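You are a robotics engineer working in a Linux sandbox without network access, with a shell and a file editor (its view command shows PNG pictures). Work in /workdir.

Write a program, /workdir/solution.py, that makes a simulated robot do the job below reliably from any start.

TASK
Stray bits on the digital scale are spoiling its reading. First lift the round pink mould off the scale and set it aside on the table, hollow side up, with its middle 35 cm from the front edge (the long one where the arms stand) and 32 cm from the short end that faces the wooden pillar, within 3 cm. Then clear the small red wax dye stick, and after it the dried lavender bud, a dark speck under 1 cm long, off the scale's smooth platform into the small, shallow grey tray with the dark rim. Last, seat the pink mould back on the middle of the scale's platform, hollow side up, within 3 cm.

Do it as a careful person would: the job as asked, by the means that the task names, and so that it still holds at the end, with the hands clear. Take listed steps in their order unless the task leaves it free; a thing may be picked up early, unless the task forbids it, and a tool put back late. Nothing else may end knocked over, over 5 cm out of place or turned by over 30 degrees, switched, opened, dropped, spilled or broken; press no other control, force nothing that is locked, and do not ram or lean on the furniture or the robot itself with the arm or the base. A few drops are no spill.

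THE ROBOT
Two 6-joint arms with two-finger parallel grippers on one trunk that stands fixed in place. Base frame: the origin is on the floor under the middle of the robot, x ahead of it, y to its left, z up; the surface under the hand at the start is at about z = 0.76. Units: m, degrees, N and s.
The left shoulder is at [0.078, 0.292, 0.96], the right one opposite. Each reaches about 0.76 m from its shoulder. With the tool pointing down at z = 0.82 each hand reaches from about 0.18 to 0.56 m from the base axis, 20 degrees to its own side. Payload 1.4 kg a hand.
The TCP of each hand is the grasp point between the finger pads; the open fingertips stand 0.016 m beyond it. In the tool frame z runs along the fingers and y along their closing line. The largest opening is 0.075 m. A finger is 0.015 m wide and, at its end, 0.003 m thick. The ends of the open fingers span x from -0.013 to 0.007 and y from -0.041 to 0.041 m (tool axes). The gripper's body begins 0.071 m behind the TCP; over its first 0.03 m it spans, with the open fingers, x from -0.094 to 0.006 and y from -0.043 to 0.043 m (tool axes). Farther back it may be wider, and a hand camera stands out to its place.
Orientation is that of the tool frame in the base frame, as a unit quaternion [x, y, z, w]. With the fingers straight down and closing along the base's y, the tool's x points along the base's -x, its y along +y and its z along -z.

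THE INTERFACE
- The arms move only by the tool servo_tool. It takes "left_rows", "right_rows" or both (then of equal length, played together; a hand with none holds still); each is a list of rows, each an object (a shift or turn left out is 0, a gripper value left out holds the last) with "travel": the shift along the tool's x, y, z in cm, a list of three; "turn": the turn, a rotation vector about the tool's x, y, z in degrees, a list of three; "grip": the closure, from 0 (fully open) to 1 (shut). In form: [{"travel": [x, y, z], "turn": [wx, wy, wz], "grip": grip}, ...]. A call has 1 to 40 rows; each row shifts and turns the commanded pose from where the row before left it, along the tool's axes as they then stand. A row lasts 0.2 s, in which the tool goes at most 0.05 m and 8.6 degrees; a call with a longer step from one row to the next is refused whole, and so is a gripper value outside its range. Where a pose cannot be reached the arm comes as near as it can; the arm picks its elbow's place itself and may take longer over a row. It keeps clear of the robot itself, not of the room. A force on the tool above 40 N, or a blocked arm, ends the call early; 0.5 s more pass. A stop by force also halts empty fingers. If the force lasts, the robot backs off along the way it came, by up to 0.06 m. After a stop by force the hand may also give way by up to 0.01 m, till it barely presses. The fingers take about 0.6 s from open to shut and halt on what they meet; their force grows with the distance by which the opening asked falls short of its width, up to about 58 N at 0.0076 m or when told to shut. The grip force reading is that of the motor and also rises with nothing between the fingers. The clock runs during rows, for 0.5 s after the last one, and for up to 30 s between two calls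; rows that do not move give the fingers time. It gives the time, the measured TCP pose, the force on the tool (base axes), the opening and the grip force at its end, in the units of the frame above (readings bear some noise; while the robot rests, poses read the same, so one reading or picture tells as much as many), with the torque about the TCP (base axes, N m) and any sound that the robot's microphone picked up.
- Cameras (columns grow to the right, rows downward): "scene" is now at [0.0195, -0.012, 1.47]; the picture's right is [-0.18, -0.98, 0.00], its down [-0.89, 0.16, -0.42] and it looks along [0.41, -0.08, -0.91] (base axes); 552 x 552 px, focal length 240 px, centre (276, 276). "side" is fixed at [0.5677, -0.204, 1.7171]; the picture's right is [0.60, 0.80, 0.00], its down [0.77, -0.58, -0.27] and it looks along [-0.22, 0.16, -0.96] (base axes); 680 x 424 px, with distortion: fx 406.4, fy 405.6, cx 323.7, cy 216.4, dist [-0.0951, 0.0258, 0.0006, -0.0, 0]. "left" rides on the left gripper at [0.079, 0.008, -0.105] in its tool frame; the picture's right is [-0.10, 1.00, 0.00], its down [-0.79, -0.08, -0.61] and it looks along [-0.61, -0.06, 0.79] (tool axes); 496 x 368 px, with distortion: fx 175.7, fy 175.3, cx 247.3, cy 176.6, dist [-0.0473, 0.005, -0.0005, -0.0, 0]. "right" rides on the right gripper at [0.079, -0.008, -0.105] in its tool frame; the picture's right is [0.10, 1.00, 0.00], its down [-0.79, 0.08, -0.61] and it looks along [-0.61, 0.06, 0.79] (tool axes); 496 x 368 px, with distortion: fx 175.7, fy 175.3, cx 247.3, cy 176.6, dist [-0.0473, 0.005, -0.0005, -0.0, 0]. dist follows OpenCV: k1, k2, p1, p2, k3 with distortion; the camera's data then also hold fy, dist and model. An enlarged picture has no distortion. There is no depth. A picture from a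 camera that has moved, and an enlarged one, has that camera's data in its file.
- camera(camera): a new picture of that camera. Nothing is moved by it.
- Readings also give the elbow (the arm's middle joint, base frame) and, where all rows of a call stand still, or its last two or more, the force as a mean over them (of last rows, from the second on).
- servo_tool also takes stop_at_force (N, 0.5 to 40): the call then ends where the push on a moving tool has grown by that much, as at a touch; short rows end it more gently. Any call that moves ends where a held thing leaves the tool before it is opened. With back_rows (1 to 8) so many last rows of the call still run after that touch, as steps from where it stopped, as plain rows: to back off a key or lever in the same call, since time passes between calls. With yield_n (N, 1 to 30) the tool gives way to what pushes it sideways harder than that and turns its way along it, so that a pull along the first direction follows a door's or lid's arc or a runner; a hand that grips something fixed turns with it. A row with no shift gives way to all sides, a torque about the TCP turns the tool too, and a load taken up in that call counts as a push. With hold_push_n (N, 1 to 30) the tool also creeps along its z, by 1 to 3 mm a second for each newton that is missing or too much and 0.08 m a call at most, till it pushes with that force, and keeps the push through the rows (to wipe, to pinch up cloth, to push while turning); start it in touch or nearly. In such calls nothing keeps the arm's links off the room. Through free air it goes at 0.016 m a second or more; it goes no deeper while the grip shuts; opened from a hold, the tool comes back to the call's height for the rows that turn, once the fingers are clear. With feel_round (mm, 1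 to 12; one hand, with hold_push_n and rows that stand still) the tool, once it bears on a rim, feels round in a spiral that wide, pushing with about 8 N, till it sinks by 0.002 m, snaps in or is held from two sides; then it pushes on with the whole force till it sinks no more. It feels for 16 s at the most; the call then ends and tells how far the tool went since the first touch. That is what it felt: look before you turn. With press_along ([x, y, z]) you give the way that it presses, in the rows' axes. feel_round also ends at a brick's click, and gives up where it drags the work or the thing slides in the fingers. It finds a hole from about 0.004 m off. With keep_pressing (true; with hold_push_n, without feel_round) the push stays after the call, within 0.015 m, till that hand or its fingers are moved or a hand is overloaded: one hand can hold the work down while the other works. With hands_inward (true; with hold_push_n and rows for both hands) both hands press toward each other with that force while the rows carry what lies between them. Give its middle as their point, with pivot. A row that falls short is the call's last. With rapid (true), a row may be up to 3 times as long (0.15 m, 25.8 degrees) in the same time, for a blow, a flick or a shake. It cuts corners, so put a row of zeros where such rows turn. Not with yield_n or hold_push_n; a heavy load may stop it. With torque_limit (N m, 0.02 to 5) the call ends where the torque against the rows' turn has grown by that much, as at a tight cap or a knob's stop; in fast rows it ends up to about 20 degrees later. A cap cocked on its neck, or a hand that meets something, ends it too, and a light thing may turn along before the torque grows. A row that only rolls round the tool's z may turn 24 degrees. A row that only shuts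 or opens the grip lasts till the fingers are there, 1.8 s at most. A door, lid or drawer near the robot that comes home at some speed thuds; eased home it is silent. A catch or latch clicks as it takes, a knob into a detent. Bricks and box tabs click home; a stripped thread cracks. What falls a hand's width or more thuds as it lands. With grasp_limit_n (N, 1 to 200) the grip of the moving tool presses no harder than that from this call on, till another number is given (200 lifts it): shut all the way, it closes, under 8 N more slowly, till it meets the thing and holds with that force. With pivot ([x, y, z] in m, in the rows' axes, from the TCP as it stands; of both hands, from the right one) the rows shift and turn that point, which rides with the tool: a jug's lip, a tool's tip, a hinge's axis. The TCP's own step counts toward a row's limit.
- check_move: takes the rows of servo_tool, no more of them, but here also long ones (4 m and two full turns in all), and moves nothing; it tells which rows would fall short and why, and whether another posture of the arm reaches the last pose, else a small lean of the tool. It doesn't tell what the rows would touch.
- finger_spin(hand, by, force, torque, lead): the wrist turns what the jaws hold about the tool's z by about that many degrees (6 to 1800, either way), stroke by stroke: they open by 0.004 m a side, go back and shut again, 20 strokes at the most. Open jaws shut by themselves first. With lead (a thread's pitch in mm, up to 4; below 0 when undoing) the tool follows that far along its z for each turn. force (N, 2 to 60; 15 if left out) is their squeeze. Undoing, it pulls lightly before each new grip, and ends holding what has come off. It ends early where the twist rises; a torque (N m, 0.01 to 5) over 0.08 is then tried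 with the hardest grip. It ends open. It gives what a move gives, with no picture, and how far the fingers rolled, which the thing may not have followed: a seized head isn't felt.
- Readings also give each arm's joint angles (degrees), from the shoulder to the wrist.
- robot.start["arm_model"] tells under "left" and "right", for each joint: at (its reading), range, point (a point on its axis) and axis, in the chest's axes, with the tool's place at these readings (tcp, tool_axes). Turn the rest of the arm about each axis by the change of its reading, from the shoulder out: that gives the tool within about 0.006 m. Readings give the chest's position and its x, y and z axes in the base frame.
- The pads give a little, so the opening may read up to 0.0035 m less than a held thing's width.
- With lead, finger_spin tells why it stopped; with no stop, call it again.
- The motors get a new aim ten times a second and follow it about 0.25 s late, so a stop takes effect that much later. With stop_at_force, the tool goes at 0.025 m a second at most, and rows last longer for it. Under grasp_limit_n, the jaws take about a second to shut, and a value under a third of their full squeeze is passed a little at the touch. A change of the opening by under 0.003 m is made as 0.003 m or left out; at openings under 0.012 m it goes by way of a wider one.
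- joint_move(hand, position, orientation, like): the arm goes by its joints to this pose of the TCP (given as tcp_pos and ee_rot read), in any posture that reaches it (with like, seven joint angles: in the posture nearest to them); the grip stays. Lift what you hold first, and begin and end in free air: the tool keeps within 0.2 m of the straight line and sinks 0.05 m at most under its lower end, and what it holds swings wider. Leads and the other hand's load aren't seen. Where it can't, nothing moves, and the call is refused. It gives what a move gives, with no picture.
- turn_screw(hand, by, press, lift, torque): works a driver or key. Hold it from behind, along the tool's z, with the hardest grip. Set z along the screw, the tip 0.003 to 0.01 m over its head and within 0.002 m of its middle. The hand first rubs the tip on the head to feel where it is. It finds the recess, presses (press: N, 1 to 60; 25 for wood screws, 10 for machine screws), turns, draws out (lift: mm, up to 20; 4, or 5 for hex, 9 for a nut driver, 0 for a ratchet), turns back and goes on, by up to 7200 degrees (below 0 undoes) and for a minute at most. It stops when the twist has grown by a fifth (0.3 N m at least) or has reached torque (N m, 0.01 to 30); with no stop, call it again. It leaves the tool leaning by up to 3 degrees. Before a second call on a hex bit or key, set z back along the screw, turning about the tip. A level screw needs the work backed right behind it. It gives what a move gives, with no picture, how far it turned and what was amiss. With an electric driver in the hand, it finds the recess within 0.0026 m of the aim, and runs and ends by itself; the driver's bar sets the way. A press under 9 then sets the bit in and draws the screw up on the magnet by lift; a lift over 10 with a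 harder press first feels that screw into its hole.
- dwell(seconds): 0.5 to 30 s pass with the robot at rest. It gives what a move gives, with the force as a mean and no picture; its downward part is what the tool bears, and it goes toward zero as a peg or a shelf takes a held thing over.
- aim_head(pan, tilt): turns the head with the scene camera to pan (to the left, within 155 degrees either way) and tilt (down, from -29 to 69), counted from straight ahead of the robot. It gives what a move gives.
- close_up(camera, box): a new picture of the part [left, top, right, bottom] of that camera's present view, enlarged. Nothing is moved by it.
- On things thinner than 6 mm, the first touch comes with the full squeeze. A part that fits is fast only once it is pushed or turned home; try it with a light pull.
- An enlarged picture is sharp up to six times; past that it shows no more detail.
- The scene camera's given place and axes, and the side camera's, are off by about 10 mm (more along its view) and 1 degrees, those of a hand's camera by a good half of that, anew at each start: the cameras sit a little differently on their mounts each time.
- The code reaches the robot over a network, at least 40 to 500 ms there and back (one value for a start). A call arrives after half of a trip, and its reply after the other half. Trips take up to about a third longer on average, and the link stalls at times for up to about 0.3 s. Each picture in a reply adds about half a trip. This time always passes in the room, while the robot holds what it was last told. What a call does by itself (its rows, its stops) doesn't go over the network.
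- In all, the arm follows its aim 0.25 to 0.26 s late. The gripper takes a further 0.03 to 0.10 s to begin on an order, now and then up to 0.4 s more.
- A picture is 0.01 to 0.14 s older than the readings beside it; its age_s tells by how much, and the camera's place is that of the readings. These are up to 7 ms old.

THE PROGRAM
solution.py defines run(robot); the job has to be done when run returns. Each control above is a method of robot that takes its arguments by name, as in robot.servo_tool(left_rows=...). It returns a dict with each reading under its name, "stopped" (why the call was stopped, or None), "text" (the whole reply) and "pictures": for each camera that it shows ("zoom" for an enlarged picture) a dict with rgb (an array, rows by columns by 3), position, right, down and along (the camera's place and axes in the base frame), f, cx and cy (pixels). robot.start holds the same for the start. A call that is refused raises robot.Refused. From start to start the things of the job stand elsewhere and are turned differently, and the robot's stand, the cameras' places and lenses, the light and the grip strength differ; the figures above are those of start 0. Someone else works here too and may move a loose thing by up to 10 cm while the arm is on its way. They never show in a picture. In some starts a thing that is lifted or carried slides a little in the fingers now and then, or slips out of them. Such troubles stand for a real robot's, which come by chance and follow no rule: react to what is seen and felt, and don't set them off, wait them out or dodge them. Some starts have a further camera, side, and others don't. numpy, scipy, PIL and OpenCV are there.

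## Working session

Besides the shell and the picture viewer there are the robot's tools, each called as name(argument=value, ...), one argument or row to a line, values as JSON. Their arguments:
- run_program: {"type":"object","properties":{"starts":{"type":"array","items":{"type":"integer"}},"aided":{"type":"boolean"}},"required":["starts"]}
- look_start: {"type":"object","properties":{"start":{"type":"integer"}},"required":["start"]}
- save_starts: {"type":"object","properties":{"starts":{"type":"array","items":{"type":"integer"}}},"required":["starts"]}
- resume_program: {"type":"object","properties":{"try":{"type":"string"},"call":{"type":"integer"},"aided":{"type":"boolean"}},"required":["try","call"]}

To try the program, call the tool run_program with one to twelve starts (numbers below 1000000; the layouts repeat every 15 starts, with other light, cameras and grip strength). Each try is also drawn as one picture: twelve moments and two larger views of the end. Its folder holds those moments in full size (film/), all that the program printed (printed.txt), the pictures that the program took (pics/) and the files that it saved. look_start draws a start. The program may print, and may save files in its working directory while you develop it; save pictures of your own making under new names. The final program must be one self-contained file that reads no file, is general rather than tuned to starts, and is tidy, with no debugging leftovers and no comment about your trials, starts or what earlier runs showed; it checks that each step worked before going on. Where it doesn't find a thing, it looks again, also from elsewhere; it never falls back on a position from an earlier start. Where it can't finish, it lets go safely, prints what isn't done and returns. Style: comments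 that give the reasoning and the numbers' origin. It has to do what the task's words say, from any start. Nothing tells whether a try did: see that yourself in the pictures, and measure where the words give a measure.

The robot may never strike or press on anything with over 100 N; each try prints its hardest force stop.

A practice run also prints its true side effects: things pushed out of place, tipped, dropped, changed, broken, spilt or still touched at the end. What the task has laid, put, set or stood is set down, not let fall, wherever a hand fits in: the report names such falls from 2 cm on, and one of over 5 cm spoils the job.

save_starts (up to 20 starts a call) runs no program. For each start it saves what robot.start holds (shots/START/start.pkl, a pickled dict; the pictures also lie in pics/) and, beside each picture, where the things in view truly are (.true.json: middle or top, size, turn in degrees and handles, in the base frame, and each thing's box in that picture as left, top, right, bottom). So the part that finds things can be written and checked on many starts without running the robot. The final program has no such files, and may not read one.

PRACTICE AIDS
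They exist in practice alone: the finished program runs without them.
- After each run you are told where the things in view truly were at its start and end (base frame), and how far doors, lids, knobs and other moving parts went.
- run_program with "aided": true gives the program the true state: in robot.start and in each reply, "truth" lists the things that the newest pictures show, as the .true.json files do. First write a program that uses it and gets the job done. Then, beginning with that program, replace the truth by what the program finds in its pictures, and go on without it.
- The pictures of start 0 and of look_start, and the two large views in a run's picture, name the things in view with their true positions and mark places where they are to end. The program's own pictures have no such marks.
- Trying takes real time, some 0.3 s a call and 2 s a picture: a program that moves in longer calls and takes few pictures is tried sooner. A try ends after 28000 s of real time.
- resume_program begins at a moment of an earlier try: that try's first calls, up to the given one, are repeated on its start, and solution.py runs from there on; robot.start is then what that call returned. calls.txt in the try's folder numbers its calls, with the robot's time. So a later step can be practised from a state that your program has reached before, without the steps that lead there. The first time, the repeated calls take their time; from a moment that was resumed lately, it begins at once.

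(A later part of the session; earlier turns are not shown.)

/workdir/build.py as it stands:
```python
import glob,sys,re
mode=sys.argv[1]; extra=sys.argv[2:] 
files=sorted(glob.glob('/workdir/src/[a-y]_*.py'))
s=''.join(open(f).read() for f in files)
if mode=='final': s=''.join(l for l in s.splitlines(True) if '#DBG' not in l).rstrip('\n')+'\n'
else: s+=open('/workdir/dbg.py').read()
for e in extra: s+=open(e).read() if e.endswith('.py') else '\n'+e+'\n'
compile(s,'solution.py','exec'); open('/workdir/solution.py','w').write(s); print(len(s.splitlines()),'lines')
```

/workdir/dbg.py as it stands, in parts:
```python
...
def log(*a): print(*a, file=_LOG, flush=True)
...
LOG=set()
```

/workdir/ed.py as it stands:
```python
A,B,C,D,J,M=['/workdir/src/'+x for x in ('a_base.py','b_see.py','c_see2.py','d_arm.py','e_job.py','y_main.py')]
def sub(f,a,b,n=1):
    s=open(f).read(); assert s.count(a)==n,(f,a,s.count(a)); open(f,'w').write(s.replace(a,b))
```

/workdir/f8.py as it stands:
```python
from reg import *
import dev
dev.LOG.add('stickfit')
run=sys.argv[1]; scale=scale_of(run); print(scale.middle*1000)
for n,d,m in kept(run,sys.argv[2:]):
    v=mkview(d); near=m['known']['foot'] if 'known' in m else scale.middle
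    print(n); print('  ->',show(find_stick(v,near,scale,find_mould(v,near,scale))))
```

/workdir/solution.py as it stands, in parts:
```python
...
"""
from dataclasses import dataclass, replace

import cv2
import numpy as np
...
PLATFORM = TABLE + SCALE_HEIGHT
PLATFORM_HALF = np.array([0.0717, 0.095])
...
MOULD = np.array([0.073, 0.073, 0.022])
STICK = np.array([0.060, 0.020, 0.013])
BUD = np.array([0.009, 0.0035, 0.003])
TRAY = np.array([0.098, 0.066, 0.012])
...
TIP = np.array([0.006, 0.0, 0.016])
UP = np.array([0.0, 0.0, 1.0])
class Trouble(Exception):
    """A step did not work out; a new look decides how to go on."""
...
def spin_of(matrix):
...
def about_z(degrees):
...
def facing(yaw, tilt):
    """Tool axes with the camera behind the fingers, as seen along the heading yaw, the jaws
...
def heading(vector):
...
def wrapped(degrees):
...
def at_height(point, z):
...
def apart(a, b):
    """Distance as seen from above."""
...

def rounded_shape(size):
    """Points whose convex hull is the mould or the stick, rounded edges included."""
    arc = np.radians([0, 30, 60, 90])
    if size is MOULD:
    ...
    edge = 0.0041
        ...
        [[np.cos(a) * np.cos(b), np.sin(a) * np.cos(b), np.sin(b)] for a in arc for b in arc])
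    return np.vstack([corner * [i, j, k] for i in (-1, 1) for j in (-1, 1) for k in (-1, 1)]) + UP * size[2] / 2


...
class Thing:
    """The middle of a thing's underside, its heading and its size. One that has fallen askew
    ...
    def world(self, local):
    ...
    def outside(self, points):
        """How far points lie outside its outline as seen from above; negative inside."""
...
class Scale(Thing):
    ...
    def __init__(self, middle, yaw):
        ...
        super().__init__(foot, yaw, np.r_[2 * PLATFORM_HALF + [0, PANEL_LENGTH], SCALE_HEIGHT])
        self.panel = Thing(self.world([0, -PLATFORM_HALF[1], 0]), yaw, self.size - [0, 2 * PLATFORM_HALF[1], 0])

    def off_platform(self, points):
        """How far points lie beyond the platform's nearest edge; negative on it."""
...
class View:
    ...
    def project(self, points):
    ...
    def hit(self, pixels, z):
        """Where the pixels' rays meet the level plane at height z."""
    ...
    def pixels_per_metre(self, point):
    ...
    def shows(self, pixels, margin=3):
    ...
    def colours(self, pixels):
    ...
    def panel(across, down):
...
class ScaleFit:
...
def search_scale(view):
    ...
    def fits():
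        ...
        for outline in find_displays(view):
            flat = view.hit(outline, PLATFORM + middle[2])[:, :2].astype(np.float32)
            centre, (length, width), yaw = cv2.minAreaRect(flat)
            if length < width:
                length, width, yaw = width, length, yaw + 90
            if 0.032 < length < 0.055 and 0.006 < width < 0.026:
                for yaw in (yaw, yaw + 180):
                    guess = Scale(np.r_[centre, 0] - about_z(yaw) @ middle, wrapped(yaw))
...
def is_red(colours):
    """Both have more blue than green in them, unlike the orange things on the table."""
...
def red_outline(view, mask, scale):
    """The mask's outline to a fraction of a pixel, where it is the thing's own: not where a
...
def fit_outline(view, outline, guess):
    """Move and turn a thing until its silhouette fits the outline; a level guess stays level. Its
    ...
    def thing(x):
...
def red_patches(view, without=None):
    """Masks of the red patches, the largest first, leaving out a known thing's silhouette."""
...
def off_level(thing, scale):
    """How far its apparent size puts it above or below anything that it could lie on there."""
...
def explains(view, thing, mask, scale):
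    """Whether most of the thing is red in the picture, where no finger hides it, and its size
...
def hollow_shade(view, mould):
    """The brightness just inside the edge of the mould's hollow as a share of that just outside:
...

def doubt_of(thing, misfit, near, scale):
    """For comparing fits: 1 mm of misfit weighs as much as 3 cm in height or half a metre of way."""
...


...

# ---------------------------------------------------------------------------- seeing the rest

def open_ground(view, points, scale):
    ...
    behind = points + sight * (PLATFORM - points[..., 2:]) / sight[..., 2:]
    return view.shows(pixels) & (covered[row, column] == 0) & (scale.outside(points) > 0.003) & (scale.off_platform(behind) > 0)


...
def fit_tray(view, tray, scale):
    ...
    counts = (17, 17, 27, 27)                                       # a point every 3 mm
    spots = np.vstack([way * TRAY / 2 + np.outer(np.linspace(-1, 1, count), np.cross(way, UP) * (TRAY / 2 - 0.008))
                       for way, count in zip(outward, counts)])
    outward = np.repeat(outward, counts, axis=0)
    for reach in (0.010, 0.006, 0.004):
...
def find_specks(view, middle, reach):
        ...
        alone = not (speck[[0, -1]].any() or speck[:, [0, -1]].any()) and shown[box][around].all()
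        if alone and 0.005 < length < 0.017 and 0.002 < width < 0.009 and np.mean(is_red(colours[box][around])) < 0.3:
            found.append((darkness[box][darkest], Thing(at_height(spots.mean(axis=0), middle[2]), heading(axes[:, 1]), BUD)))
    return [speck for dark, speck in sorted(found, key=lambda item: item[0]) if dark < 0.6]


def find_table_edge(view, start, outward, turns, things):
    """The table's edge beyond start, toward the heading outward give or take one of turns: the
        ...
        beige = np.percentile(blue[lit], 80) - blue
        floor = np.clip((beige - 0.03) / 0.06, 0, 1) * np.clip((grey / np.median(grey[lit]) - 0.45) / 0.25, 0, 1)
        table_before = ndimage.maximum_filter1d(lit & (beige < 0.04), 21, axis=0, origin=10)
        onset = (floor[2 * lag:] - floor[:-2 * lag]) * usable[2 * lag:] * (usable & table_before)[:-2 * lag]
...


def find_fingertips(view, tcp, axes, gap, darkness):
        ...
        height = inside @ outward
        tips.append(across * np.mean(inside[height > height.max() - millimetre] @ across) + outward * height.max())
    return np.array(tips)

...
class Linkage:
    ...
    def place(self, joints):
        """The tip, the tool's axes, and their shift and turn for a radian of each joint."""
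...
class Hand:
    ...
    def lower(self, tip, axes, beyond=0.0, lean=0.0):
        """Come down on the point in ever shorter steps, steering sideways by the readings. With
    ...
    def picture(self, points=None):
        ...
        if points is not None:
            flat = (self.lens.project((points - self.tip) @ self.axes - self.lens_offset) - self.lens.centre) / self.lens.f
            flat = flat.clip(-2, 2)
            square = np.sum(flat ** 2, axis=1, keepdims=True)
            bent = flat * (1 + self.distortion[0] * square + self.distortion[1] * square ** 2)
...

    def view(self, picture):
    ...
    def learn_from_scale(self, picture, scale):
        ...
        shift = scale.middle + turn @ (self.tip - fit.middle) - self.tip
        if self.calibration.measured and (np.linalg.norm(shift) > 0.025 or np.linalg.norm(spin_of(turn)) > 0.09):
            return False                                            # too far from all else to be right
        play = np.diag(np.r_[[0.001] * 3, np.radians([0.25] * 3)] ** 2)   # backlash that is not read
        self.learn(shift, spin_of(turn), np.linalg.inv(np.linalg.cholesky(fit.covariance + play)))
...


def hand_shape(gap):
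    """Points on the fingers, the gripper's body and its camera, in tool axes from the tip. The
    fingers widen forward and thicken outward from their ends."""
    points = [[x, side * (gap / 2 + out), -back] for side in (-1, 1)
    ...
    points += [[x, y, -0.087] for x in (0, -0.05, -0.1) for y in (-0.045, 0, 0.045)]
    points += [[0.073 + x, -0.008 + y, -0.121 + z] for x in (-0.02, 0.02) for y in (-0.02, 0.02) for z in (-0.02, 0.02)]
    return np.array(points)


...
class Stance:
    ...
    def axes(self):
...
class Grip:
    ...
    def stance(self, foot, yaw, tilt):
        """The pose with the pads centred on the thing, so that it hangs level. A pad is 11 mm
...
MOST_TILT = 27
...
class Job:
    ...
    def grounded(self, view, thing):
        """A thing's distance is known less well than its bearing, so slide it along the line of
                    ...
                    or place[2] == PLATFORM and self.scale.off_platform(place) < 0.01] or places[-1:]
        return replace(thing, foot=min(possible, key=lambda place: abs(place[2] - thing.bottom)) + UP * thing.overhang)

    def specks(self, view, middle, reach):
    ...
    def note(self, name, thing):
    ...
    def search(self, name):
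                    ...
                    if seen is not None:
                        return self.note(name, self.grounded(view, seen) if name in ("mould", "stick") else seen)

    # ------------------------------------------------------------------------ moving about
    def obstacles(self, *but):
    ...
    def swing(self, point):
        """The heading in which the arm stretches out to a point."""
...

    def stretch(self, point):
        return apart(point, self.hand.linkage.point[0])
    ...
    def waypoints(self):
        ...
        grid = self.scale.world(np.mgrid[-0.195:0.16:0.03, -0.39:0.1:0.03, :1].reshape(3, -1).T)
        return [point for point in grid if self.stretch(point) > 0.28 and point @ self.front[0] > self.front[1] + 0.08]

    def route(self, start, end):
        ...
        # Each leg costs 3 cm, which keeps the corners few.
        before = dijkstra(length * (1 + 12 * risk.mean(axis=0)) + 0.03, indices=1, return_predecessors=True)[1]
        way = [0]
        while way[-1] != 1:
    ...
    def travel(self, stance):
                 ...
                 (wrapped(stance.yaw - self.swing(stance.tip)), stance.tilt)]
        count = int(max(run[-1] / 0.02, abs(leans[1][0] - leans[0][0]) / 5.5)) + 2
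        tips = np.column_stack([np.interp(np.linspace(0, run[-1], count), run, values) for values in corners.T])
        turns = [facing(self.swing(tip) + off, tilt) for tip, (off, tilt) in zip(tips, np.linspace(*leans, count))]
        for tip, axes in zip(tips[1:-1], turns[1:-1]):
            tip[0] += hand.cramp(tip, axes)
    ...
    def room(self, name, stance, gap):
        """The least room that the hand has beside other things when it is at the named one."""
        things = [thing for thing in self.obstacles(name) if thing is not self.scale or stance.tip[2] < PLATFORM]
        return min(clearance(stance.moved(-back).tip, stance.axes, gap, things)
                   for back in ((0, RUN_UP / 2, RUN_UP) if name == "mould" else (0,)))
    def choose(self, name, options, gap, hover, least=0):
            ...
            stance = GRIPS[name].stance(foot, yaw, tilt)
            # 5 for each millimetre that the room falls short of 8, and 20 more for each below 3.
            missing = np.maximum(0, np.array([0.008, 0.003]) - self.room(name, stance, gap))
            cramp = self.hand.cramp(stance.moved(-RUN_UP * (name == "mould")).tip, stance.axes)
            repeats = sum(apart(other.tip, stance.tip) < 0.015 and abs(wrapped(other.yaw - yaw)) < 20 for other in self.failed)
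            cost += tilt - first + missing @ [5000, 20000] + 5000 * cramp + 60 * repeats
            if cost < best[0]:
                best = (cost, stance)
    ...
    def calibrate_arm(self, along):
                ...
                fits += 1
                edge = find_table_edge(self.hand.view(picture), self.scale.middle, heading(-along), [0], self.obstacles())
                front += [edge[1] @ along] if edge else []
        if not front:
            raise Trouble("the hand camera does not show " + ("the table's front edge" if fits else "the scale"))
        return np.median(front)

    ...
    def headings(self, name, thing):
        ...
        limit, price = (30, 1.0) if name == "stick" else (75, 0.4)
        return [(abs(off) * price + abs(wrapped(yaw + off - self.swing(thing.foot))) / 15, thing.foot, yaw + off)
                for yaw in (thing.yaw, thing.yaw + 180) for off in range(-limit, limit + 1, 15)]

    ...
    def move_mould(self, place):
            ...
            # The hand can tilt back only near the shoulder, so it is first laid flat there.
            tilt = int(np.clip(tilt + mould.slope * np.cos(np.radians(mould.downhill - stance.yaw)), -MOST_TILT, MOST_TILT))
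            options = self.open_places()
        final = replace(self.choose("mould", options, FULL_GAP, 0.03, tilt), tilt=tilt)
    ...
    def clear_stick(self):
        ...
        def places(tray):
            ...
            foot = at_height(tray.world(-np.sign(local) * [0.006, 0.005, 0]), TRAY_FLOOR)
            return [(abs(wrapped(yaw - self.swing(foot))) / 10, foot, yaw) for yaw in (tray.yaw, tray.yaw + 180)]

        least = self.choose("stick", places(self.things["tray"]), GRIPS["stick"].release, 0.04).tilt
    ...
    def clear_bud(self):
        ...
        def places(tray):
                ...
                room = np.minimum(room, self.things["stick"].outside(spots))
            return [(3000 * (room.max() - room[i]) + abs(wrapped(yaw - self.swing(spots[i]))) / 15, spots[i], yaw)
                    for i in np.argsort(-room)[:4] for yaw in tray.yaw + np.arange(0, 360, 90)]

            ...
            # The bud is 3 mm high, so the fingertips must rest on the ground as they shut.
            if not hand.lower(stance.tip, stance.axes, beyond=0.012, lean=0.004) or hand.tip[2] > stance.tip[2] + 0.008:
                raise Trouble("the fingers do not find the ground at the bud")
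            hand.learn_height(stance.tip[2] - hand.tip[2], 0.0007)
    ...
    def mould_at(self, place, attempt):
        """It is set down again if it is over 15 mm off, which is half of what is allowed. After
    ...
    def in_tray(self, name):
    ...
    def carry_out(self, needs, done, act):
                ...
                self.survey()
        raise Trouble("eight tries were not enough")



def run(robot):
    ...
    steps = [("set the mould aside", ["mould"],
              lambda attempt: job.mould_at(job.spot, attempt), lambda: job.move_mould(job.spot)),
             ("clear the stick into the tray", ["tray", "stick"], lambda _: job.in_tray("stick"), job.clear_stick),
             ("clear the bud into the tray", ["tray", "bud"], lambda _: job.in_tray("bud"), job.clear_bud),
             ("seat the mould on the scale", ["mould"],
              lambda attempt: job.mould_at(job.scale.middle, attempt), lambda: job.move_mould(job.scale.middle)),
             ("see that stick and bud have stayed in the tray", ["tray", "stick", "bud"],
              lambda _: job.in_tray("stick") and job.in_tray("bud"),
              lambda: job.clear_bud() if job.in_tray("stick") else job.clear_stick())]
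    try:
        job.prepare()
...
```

```bash
cd /workdir && cp -r src src_v5 && python - <<'E'
from ed import *
sub(A,'''    return np.vstack([corner * [i, j, k] for i in (-1, 1) for j in (-1, 1) for k in (-1, 1)]) + UP * size[2] / 2
''','''    return np.vstack([corner * signs for signs in product((-1, 1), repeat=3)]) + UP * size[2] / 2
''')
sub(A,'''from dataclasses import dataclass, replace
''','''from dataclasses import dataclass, replace
from itertools import product
''')
sub(A,'''        self.panel = Thing(self.world([0, -PLATFORM_HALF[1], 0]), yaw, self.size - [0, 2 * PLATFORM_HALF[1], 0])
''','''        half = np.array([0, PLATFORM_HALF[1], 0])
        self.panel = Thing(self.world(-half), yaw, self.size - 2 * half)
''')
sub(A,'''    """Points whose convex hull is the mould or the stick, rounded edges included."""''','''    """Points whose convex hull is the mould or the stick. Their edges are rounded by 3 to 4 mm,
    and the mould is 3 mm narrower at its foot."""''')

# ---- red things
s=open(B).read()
i=s.index('def doubt_of('); 
s=s[:i]+'''def doubt_of(thing, misfit, scale):
    """For comparing fits: 1 mm of misfit weighs as much as 3 cm in height. Near things that fit
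    come to 0.5 mm at most. A lean fits any outline better, so it costs 0.4 mm."""
    return misfit + 0.03 * off_level(thing, scale) + 0.0004 * (thing.slope > 0)


def likeliest(found, near):
    """Of pairs of doubt and thing, the best thing; half a metre of way counts as 1 mm of doubt."""
    return min(found, key=lambda item: item[0] + 0.002 * apart(item[1].foot, near))[1] if found else None


def find_mould(view, near, scale):
    """The mould as it appears, level or leaning on something, within 0.5 m of near."""
    found = []
    for mask in red_patches(view):
        depth = ndimage.distance_transform_edt(mask)
        middle = view.hit(np.argwhere(depth > 0.9 * depth.max()).mean(axis=0)[::-1], near[2] + MOULD[2] / 2)
        zoom = view.pixels_per_metre(middle)
        if apart(middle, near) > 0.5 or depth.max() < MOULD[0] / 4 * zoom:
            continue
        # The stick may touch it in the picture, so only the outline of the wide part counts.
        wide, outline = 0.7 * depth.max(), red_outline(view, mask, scale)
        away = ndimage.map_coordinates(ndimage.distance_transform_edt(depth < wide), outline.T[::-1], order=0)
        outline = outline[away < wide + 0.002 * zoom + 1]
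        if len(outline) < 40:
            continue
        foot = at_height(middle, near[2])
        fits = [fit_outline(view, outline, Thing(foot, 0, MOULD))]
        # If it does not fit level, it may lean. Two leans share one outline; the height of its
        # lowest point and the place of the hollow tell them apart.
        if doubt_of(*fits[0], scale) > 0.0006:
            fits += [fit_outline(view, outline, Thing(foot, 0, MOULD, 55, way)) for way in (0, 90, 180, 270)]
        for mould, misfit in fits:
            log('mouldfit', mould.foot * 1000, 'slope %.0f mis %.2f off %.1f shade %.2f' % (mould.slope, misfit * 1000, off_level(mould, scale) * 1000, hollow_shade(view, mould)), explains(view, mould, mask, scale)) if 'mouldfit' in LOG else 0 #DBG
            leans = 6 < mould.slope < 100
            if (leans or not mould.slope) and misfit < 0.0012 and explains(view, mould, mask, scale):
                doubt = doubt_of(mould, misfit, scale) + 0.002 * hollow_shade(view, mould)
                found.append((doubt, replace(mould, yaw=mould.downhill)))
    return likeliest(found, near)


def find_stick(view, near, scale, mould):
    """The stick as it appears, flat, on edge or leaning on the scale, within 0.5 m of near."""
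    found = []
    for mask in red_patches(view, mould):
        pixels = np.argwhere(mask)[:, ::-1]
        centre, length, width, yaw = enclosing_box(view.hit(pixels, near[2] + STICK[2] / 2))
        outline = red_outline(view, mask, scale)
        if apart(centre, near) > 0.5 or len(outline) < 30 or not (0.02 < length < 0.11 and width < 0.06):
            continue
        # On edge and nearer, it has much the same outline as flat, so the height decides.
        foot = at_height(centre, near[2])
        fits = [fit_outline(view, outline, Thing(foot, yaw, size)) for size in (STICK, STICK[[0, 2, 1]])]
        # One that slipped at the platform's edge may lean on that, with its lower end outward.
        # Seen end on, it looks like the red button halfway down the panel.
        button = scale.panel.outside(view.hit(pixels.mean(axis=0), PLATFORM - 0.017)) < 0
        if scale.outside(foot) < 0.06 and not button and min(doubt_of(*fit, scale) for fit in fits) > 0.0005:
            outward = max(scale.yaw + np.arange(0, 360, 90),
                          key=lambda way: scale.off_platform(foot + 0.05 * about_z(way)[:, 0]))
            stick, misfit = fit_outline(view, outline, Thing(foot, outward, STICK, 50, outward))
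            askew = abs(wrapped(stick.downhill - outward))
            if 20 < stick.slope < 100 and askew < 50 and 0 < scale.outside(stick.foot) < 0.04:
                fits.append((stick, misfit))
        for stick, misfit in fits:
            log('stickfit', stick.foot * 1000, 'yaw %.0f down %.0f slope %.0f mis %.2f off %.1f' % (stick.yaw, stick.downhill, stick.slope, misfit * 1000, off_level(stick, scale) * 1000), explains(view, stick, mask, scale)) if 'stickfit' in LOG else 0 #DBG
            if misfit < 0.0015 and explains(view, stick, mask, scale):
                found.append((doubt_of(stick, misfit, scale) + 0.0002 * (stick.size is not STICK), stick))
    return likeliest(found, near)

'''
open(B,'w').write(s)
sub(B,'''            flat = view.hit(outline, PLATFORM + middle[2])[:, :2].astype(np.float32)
            centre, (length, width), yaw = cv2.minAreaRect(flat)
            if length < width:
                length, width, yaw = width, length, yaw + 90
            if 0.032 < length < 0.055 and 0.006 < width < 0.026:
''','''            centre, length, width, yaw = enclosing_box(view.hit(outline, PLATFORM + middle[2]))
            if 0.032 < length < 0.055 and 0.006 < width < 0.026:    # 41 by 18 mm, and it slopes
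''')
sub(A,'''def rounded_shape(size):''','''def enclosing_box(points):
    """The middle, length, width and heading of the least rectangle round points, seen from above."""
    centre, (length, width), yaw = cv2.minAreaRect(points[:, :2].astype(np.float32))
    return (centre, length, width, yaw) if length >= width else (centre, width, length, yaw + 90)


def rounded_shape(size):''')

# ---- the rest of seeing
sub(C,'''    return view.shows(pixels) & (covered[row, column] == 0) & (scale.outside(points) > 0.003) & (scale.off_platform(behind) > 0)
''','''    return (view.shows(pixels) & (covered[row, column] == 0)
            & (scale.outside(points) > 0.003) & (scale.off_platform(behind) > 0))
''')
sub(C,'''    spots = np.vstack([way * TRAY / 2 + np.outer(np.linspace(-1, 1, count), np.cross(way, UP) * (TRAY / 2 - 0.008))
                       for way, count in zip(outward, counts)])
''','''    straight = TRAY / 2 - 0.008                                     # its corners are round
    spots = np.vstack([way * TRAY / 2 + np.outer(np.linspace(-1, 1, count), np.cross(way, UP) * straight)
                       for way, count in zip(outward, counts)])
''')
sub(C,'''        if alone and 0.005 < length < 0.017 and 0.002 < width < 0.009 and np.mean(is_red(colours[box][around])) < 0.3:
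            found.append((darkness[box][darkest], Thing(at_height(spots.mean(axis=0), middle[2]), heading(axes[:, 1]), BUD)))
''','''        # With its shadow and the blur it looks up to twice its size.
        sized = 0.005 < length < 0.017 and 0.002 < width < 0.009
        if alone and sized and np.mean(is_red(colours[box][around])) < 0.3:
            foot = at_height(spots.mean(axis=0), middle[2])
            found.append((darkness[box][darkest], Thing(foot, heading(axes[:, 1]), BUD)))
''')
sub(C,'''        floor = np.clip((beige - 0.03) / 0.06, 0, 1) * np.clip((grey / np.median(grey[lit]) - 0.45) / 0.25, 0, 1)
''','''        bright = grey / np.median(grey[lit])
        floor = np.clip((beige - 0.03) / 0.06, 0, 1) * np.clip((bright - 0.45) / 0.25, 0, 1)
''')
sub(C,'''        tips.append(across * np.mean(inside[height > height.max() - millimetre] @ across) + outward * height.max())
''','''        last = inside[height > height.max() - millimetre]
        tips.append(across * np.mean(last @ across) + outward * height.max())
''')
sub(C,'''
# ---------------------------------------------------------------------------- seeing the rest''','''
# ---------------------------------------------------------------------------- seeing the rest''')

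# ---- arm
sub(D,'''            flat = (self.lens.project((points - self.tip) @ self.axes - self.lens_offset) - self.lens.centre) / self.lens.f
            flat = flat.clip(-2, 2)
''','''            ideal = self.lens.project((points - self.tip) @ self.axes - self.lens_offset)
            flat = ((ideal - self.lens.centre) / self.lens.f).clip(-2, 2)
''')
sub(D,'''        if self.calibration.measured and (np.linalg.norm(shift) > 0.025 or np.linalg.norm(spin_of(turn)) > 0.09):
            return False                                            # too far from all else to be right
''','''        # Once there is a measurement, 25 mm or 5 degrees more can only come from a wrong fit.
        wild = np.linalg.norm(shift) > 0.025 or np.degrees(np.linalg.norm(spin_of(turn))) > 5
        if wild and self.calibration.measured:
            return False
''')
sub(D,'''    points += [[0.073 + x, -0.008 + y, -0.121 + z] for x in (-0.02, 0.02) for y in (-0.02, 0.02) for z in (-0.02, 0.02)]
    return np.array(points)
''','''    camera = np.array([0.079, -0.008, -0.105]) - TIP
    return np.vstack([points, camera + list(product((-0.02, 0.02), repeat=3))])
''')
sub(D,'''    fingers widen forward and thicken outward from their ends."""''','''    fingers widen forward and thicken outward from their ends; the rest is as the task gives it."""''')

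# ---- job
sub(J,'''        return replace(thing, foot=min(possible, key=lambda place: abs(place[2] - thing.bottom)) + UP * thing.overhang)
''','''        nearest = min(possible, key=lambda place: abs(place[2] - thing.bottom))
        return replace(thing, foot=nearest + UP * thing.overhang)
''')
sub(J,'''                        return self.note(name, self.grounded(view, seen) if name in ("mould", "stick") else seen)
''','''                        self.note(name, seen if name in ("tray", "bud") else self.grounded(view, seen))
                        return
''')
sub(J,'''        return [point for point in grid if self.stretch(point) > 0.28 and point @ self.front[0] > self.front[1] + 0.08]
''','''        inward, edge = self.front
        return [point for point in grid if self.stretch(point) > 0.28 and point @ inward > edge + 0.08]
''')
sub(J,'''        before = dijkstra(length * (1 + 12 * risk.mean(axis=0)) + 0.03, indices=1, return_predecessors=True)[1]
''','''        cost = length * (1 + 12 * risk.mean(axis=0)) + 0.03
        before = dijkstra(cost, indices=1, return_predecessors=True)[1]
''')
sub(J,'''        tips = np.column_stack([np.interp(np.linspace(0, run[-1], count), run, values) for values in corners.T])
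        turns = [facing(self.swing(tip) + off, tilt) for tip, (off, tilt) in zip(tips, np.linspace(*leans, count))]
''','''        stops, leans = np.linspace(0, run[-1], count), np.linspace(*leans, count)
        tips = np.column_stack([np.interp(stops, run, values) for values in corners.T])
        turns = [facing(self.swing(tip) + off, tilt) for tip, (off, tilt) in zip(tips, leans)]
''')
sub(J,'''        count = int(max(run[-1] / 0.02,''','''        # A pose every 2 cm or 5.5 degrees, so that each is one row.
        count = int(max(run[-1] / 0.02,''')
sub(J,'''        things = [thing for thing in self.obstacles(name) if thing is not self.scale or stance.tip[2] < PLATFORM]
''','''        on_platform = stance.tip[2] >= PLATFORM
        things = [thing for thing in self.obstacles(name) if not (on_platform and thing is self.scale)]
''')
sub(J,'''            # 5 for each millimetre that the room falls short of 8, and 20 more for each below 3.
''','''            # A degree of tilt costs 1. Each millimetre that the room falls short of 8 costs 5, and
            # 20 more below 3, which is the hand's precision. What has failed is not tried first again.
''')
sub(J,'''            repeats = sum(apart(other.tip, stance.tip) < 0.015 and abs(wrapped(other.yaw - yaw)) < 20 for other in self.failed)
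''','''            repeats = sum(apart(other.tip, stance.tip) < 0.015 and abs(wrapped(other.yaw - yaw)) < 20
                          for other in self.failed)
''')
sub(J,'''                edge = find_table_edge(self.hand.view(picture), self.scale.middle, heading(-along), [0], self.obstacles())
''','''                view = self.hand.view(picture)
                edge = find_table_edge(view, self.scale.middle, heading(-along), [0], self.obstacles())
''')
sub(J,'''            raise Trouble("the hand camera does not show " + ("the table's front edge" if fits else "the scale"))
''','''            raise Trouble("the hand camera does not show the " + ("table's front edge" if fits else "scale"))
''')
sub(J,'''        return [(abs(off) * price + abs(wrapped(yaw + off - self.swing(thing.foot))) / 15, thing.foot, yaw + off)
''','''        return [(abs(off) * price + self.twist(thing.foot, yaw + off) / 15, thing.foot, yaw + off)
''')
sub(J,'''    def stretch(self, point):''','''    def twist(self, point, yaw):
        """How far the wrist is rolled for that heading at a point."""
        return abs(wrapped(yaw - self.swing(point)))

    def stretch(self, point):''')
sub(J,'''            tilt = int(np.clip(tilt + mould.slope * np.cos(np.radians(mould.downhill - stance.yaw)), -MOST_TILT, MOST_TILT))
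''','''            tilt += mould.slope * np.cos(np.radians(mould.downhill - stance.yaw))
            tilt = int(np.clip(tilt, -MOST_TILT, MOST_TILT))
''')
sub(J,'''            return [(abs(wrapped(yaw - self.swing(foot))) / 10, foot, yaw) for yaw in (tray.yaw, tray.yaw + 180)]
''','''            return [(self.twist(foot, yaw) / 10, foot, yaw) for yaw in (tray.yaw, tray.yaw + 180)]
''')
sub(J,'''            return [(3000 * (room.max() - room[i]) + abs(wrapped(yaw - self.swing(spots[i]))) / 15, spots[i], yaw)
''','''            return [(3000 * (room.max() - room[i]) + self.twist(spots[i], yaw) / 15, spots[i], yaw)
''')
sub(J,'''            if not hand.lower(stance.tip, stance.axes, beyond=0.012, lean=0.004) or hand.tip[2] > stance.tip[2] + 0.008:
''','''            resting = hand.lower(stance.tip, stance.axes, beyond=0.012, lean=0.004)
            if not resting or hand.tip[2] > stance.tip[2] + 0.008:
''')
sub(J,'''        raise Trouble("eight tries were not enough")

''','''        raise Trouble("eight tries were not enough")
''')
sub(M,'''             ("clear the stick into the tray", ["tray", "stick"], lambda _: job.in_tray("stick"), job.clear_stick),
             ("clear the bud into the tray", ["tray", "bud"], lambda _: job.in_tray("bud"), job.clear_bud),
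             ("seat the mould on the scale", ["mould"],
              lambda attempt: job.mould_at(job.scale.middle, attempt), lambda: job.move_mould(job.scale.middle)),
''','''             ("clear the stick into the tray", ["tray", "stick"],
              lambda _: job.in_tray("stick"), job.clear_stick),
             ("clear the bud into the tray", ["tray", "bud"],
              lambda _: job.in_tray("bud"), job.clear_bud),
             ("seat the mould on the scale", ["mould"],
              lambda attempt: job.mould_at(job.scale.middle, attempt),
              lambda: job.move_mould(job.scale.middle)),
''')
sub(M,'''              lambda attempt: job.mould_at(job.spot, attempt), lambda: job.move_mould(job.spot)),''','''              lambda attempt: job.mould_at(job.spot, attempt),
              lambda: job.move_mould(job.spot)),''')
E
python build.py final; awk 'length>110 {print FNR": "$0}' solution.py; grep -n -B3 '^# ------' solution.py | head -60; tail -32 solution.py | head -8
```

```text
1756 lines
45-    """A step did not work out; a new look decides how to go on."""
46-
47-
48:# ---------------------------------------------------------------------------- geometry
--
214-        return points, self.colours(pixels), self.shows(pixels)
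215-
216-
217:# ---------------------------------------------------------------------------- seeing the scale
--
360-    return best_fit(fits())
361-
362-
363:# ---------------------------------------------------------------------------- seeing red things
--
536-    return likeliest(found, near)
537-
538-
539:# ---------------------------------------------------------------------------- seeing the rest
--
719-        tips.append(across * np.mean(last @ across) + outward * height.max())
720-    return np.array(tips)
721-
722:# ---------------------------------------------------------------------------- the arm
--
1043-        room.append(np.maximum(beside, points[:, 2] - thing.top).min())
1044-    return min(room)
1045-
1046:# ---------------------------------------------------------------------------- the job
                except (Trouble, self.robot.Refused) as trouble:
                    print(f"Looking again, as {trouble}.")
                    self.let_go()
                self.survey()
        raise Trouble("eight tries were not enough")


def run(robot):
```

```bash
cd /workdir && echo >> src/c_see2.py && echo >> src/d_arm.py && python f8.py 021_start3 022 024 026 | grep -v stickfit; python build.py dev
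```

```text
[340.7 122.8 801. ]
022_stick
  -> (array([365.8,  68.1, 800.9]), 0.9, 0)
024_wide
  -> (array([254.5,  59.2, 772.2]), 170.8, 0)
026_stick
  -> (array([237.9,  57.3, 766. ]), 159.5, 48)
1799 lines
```

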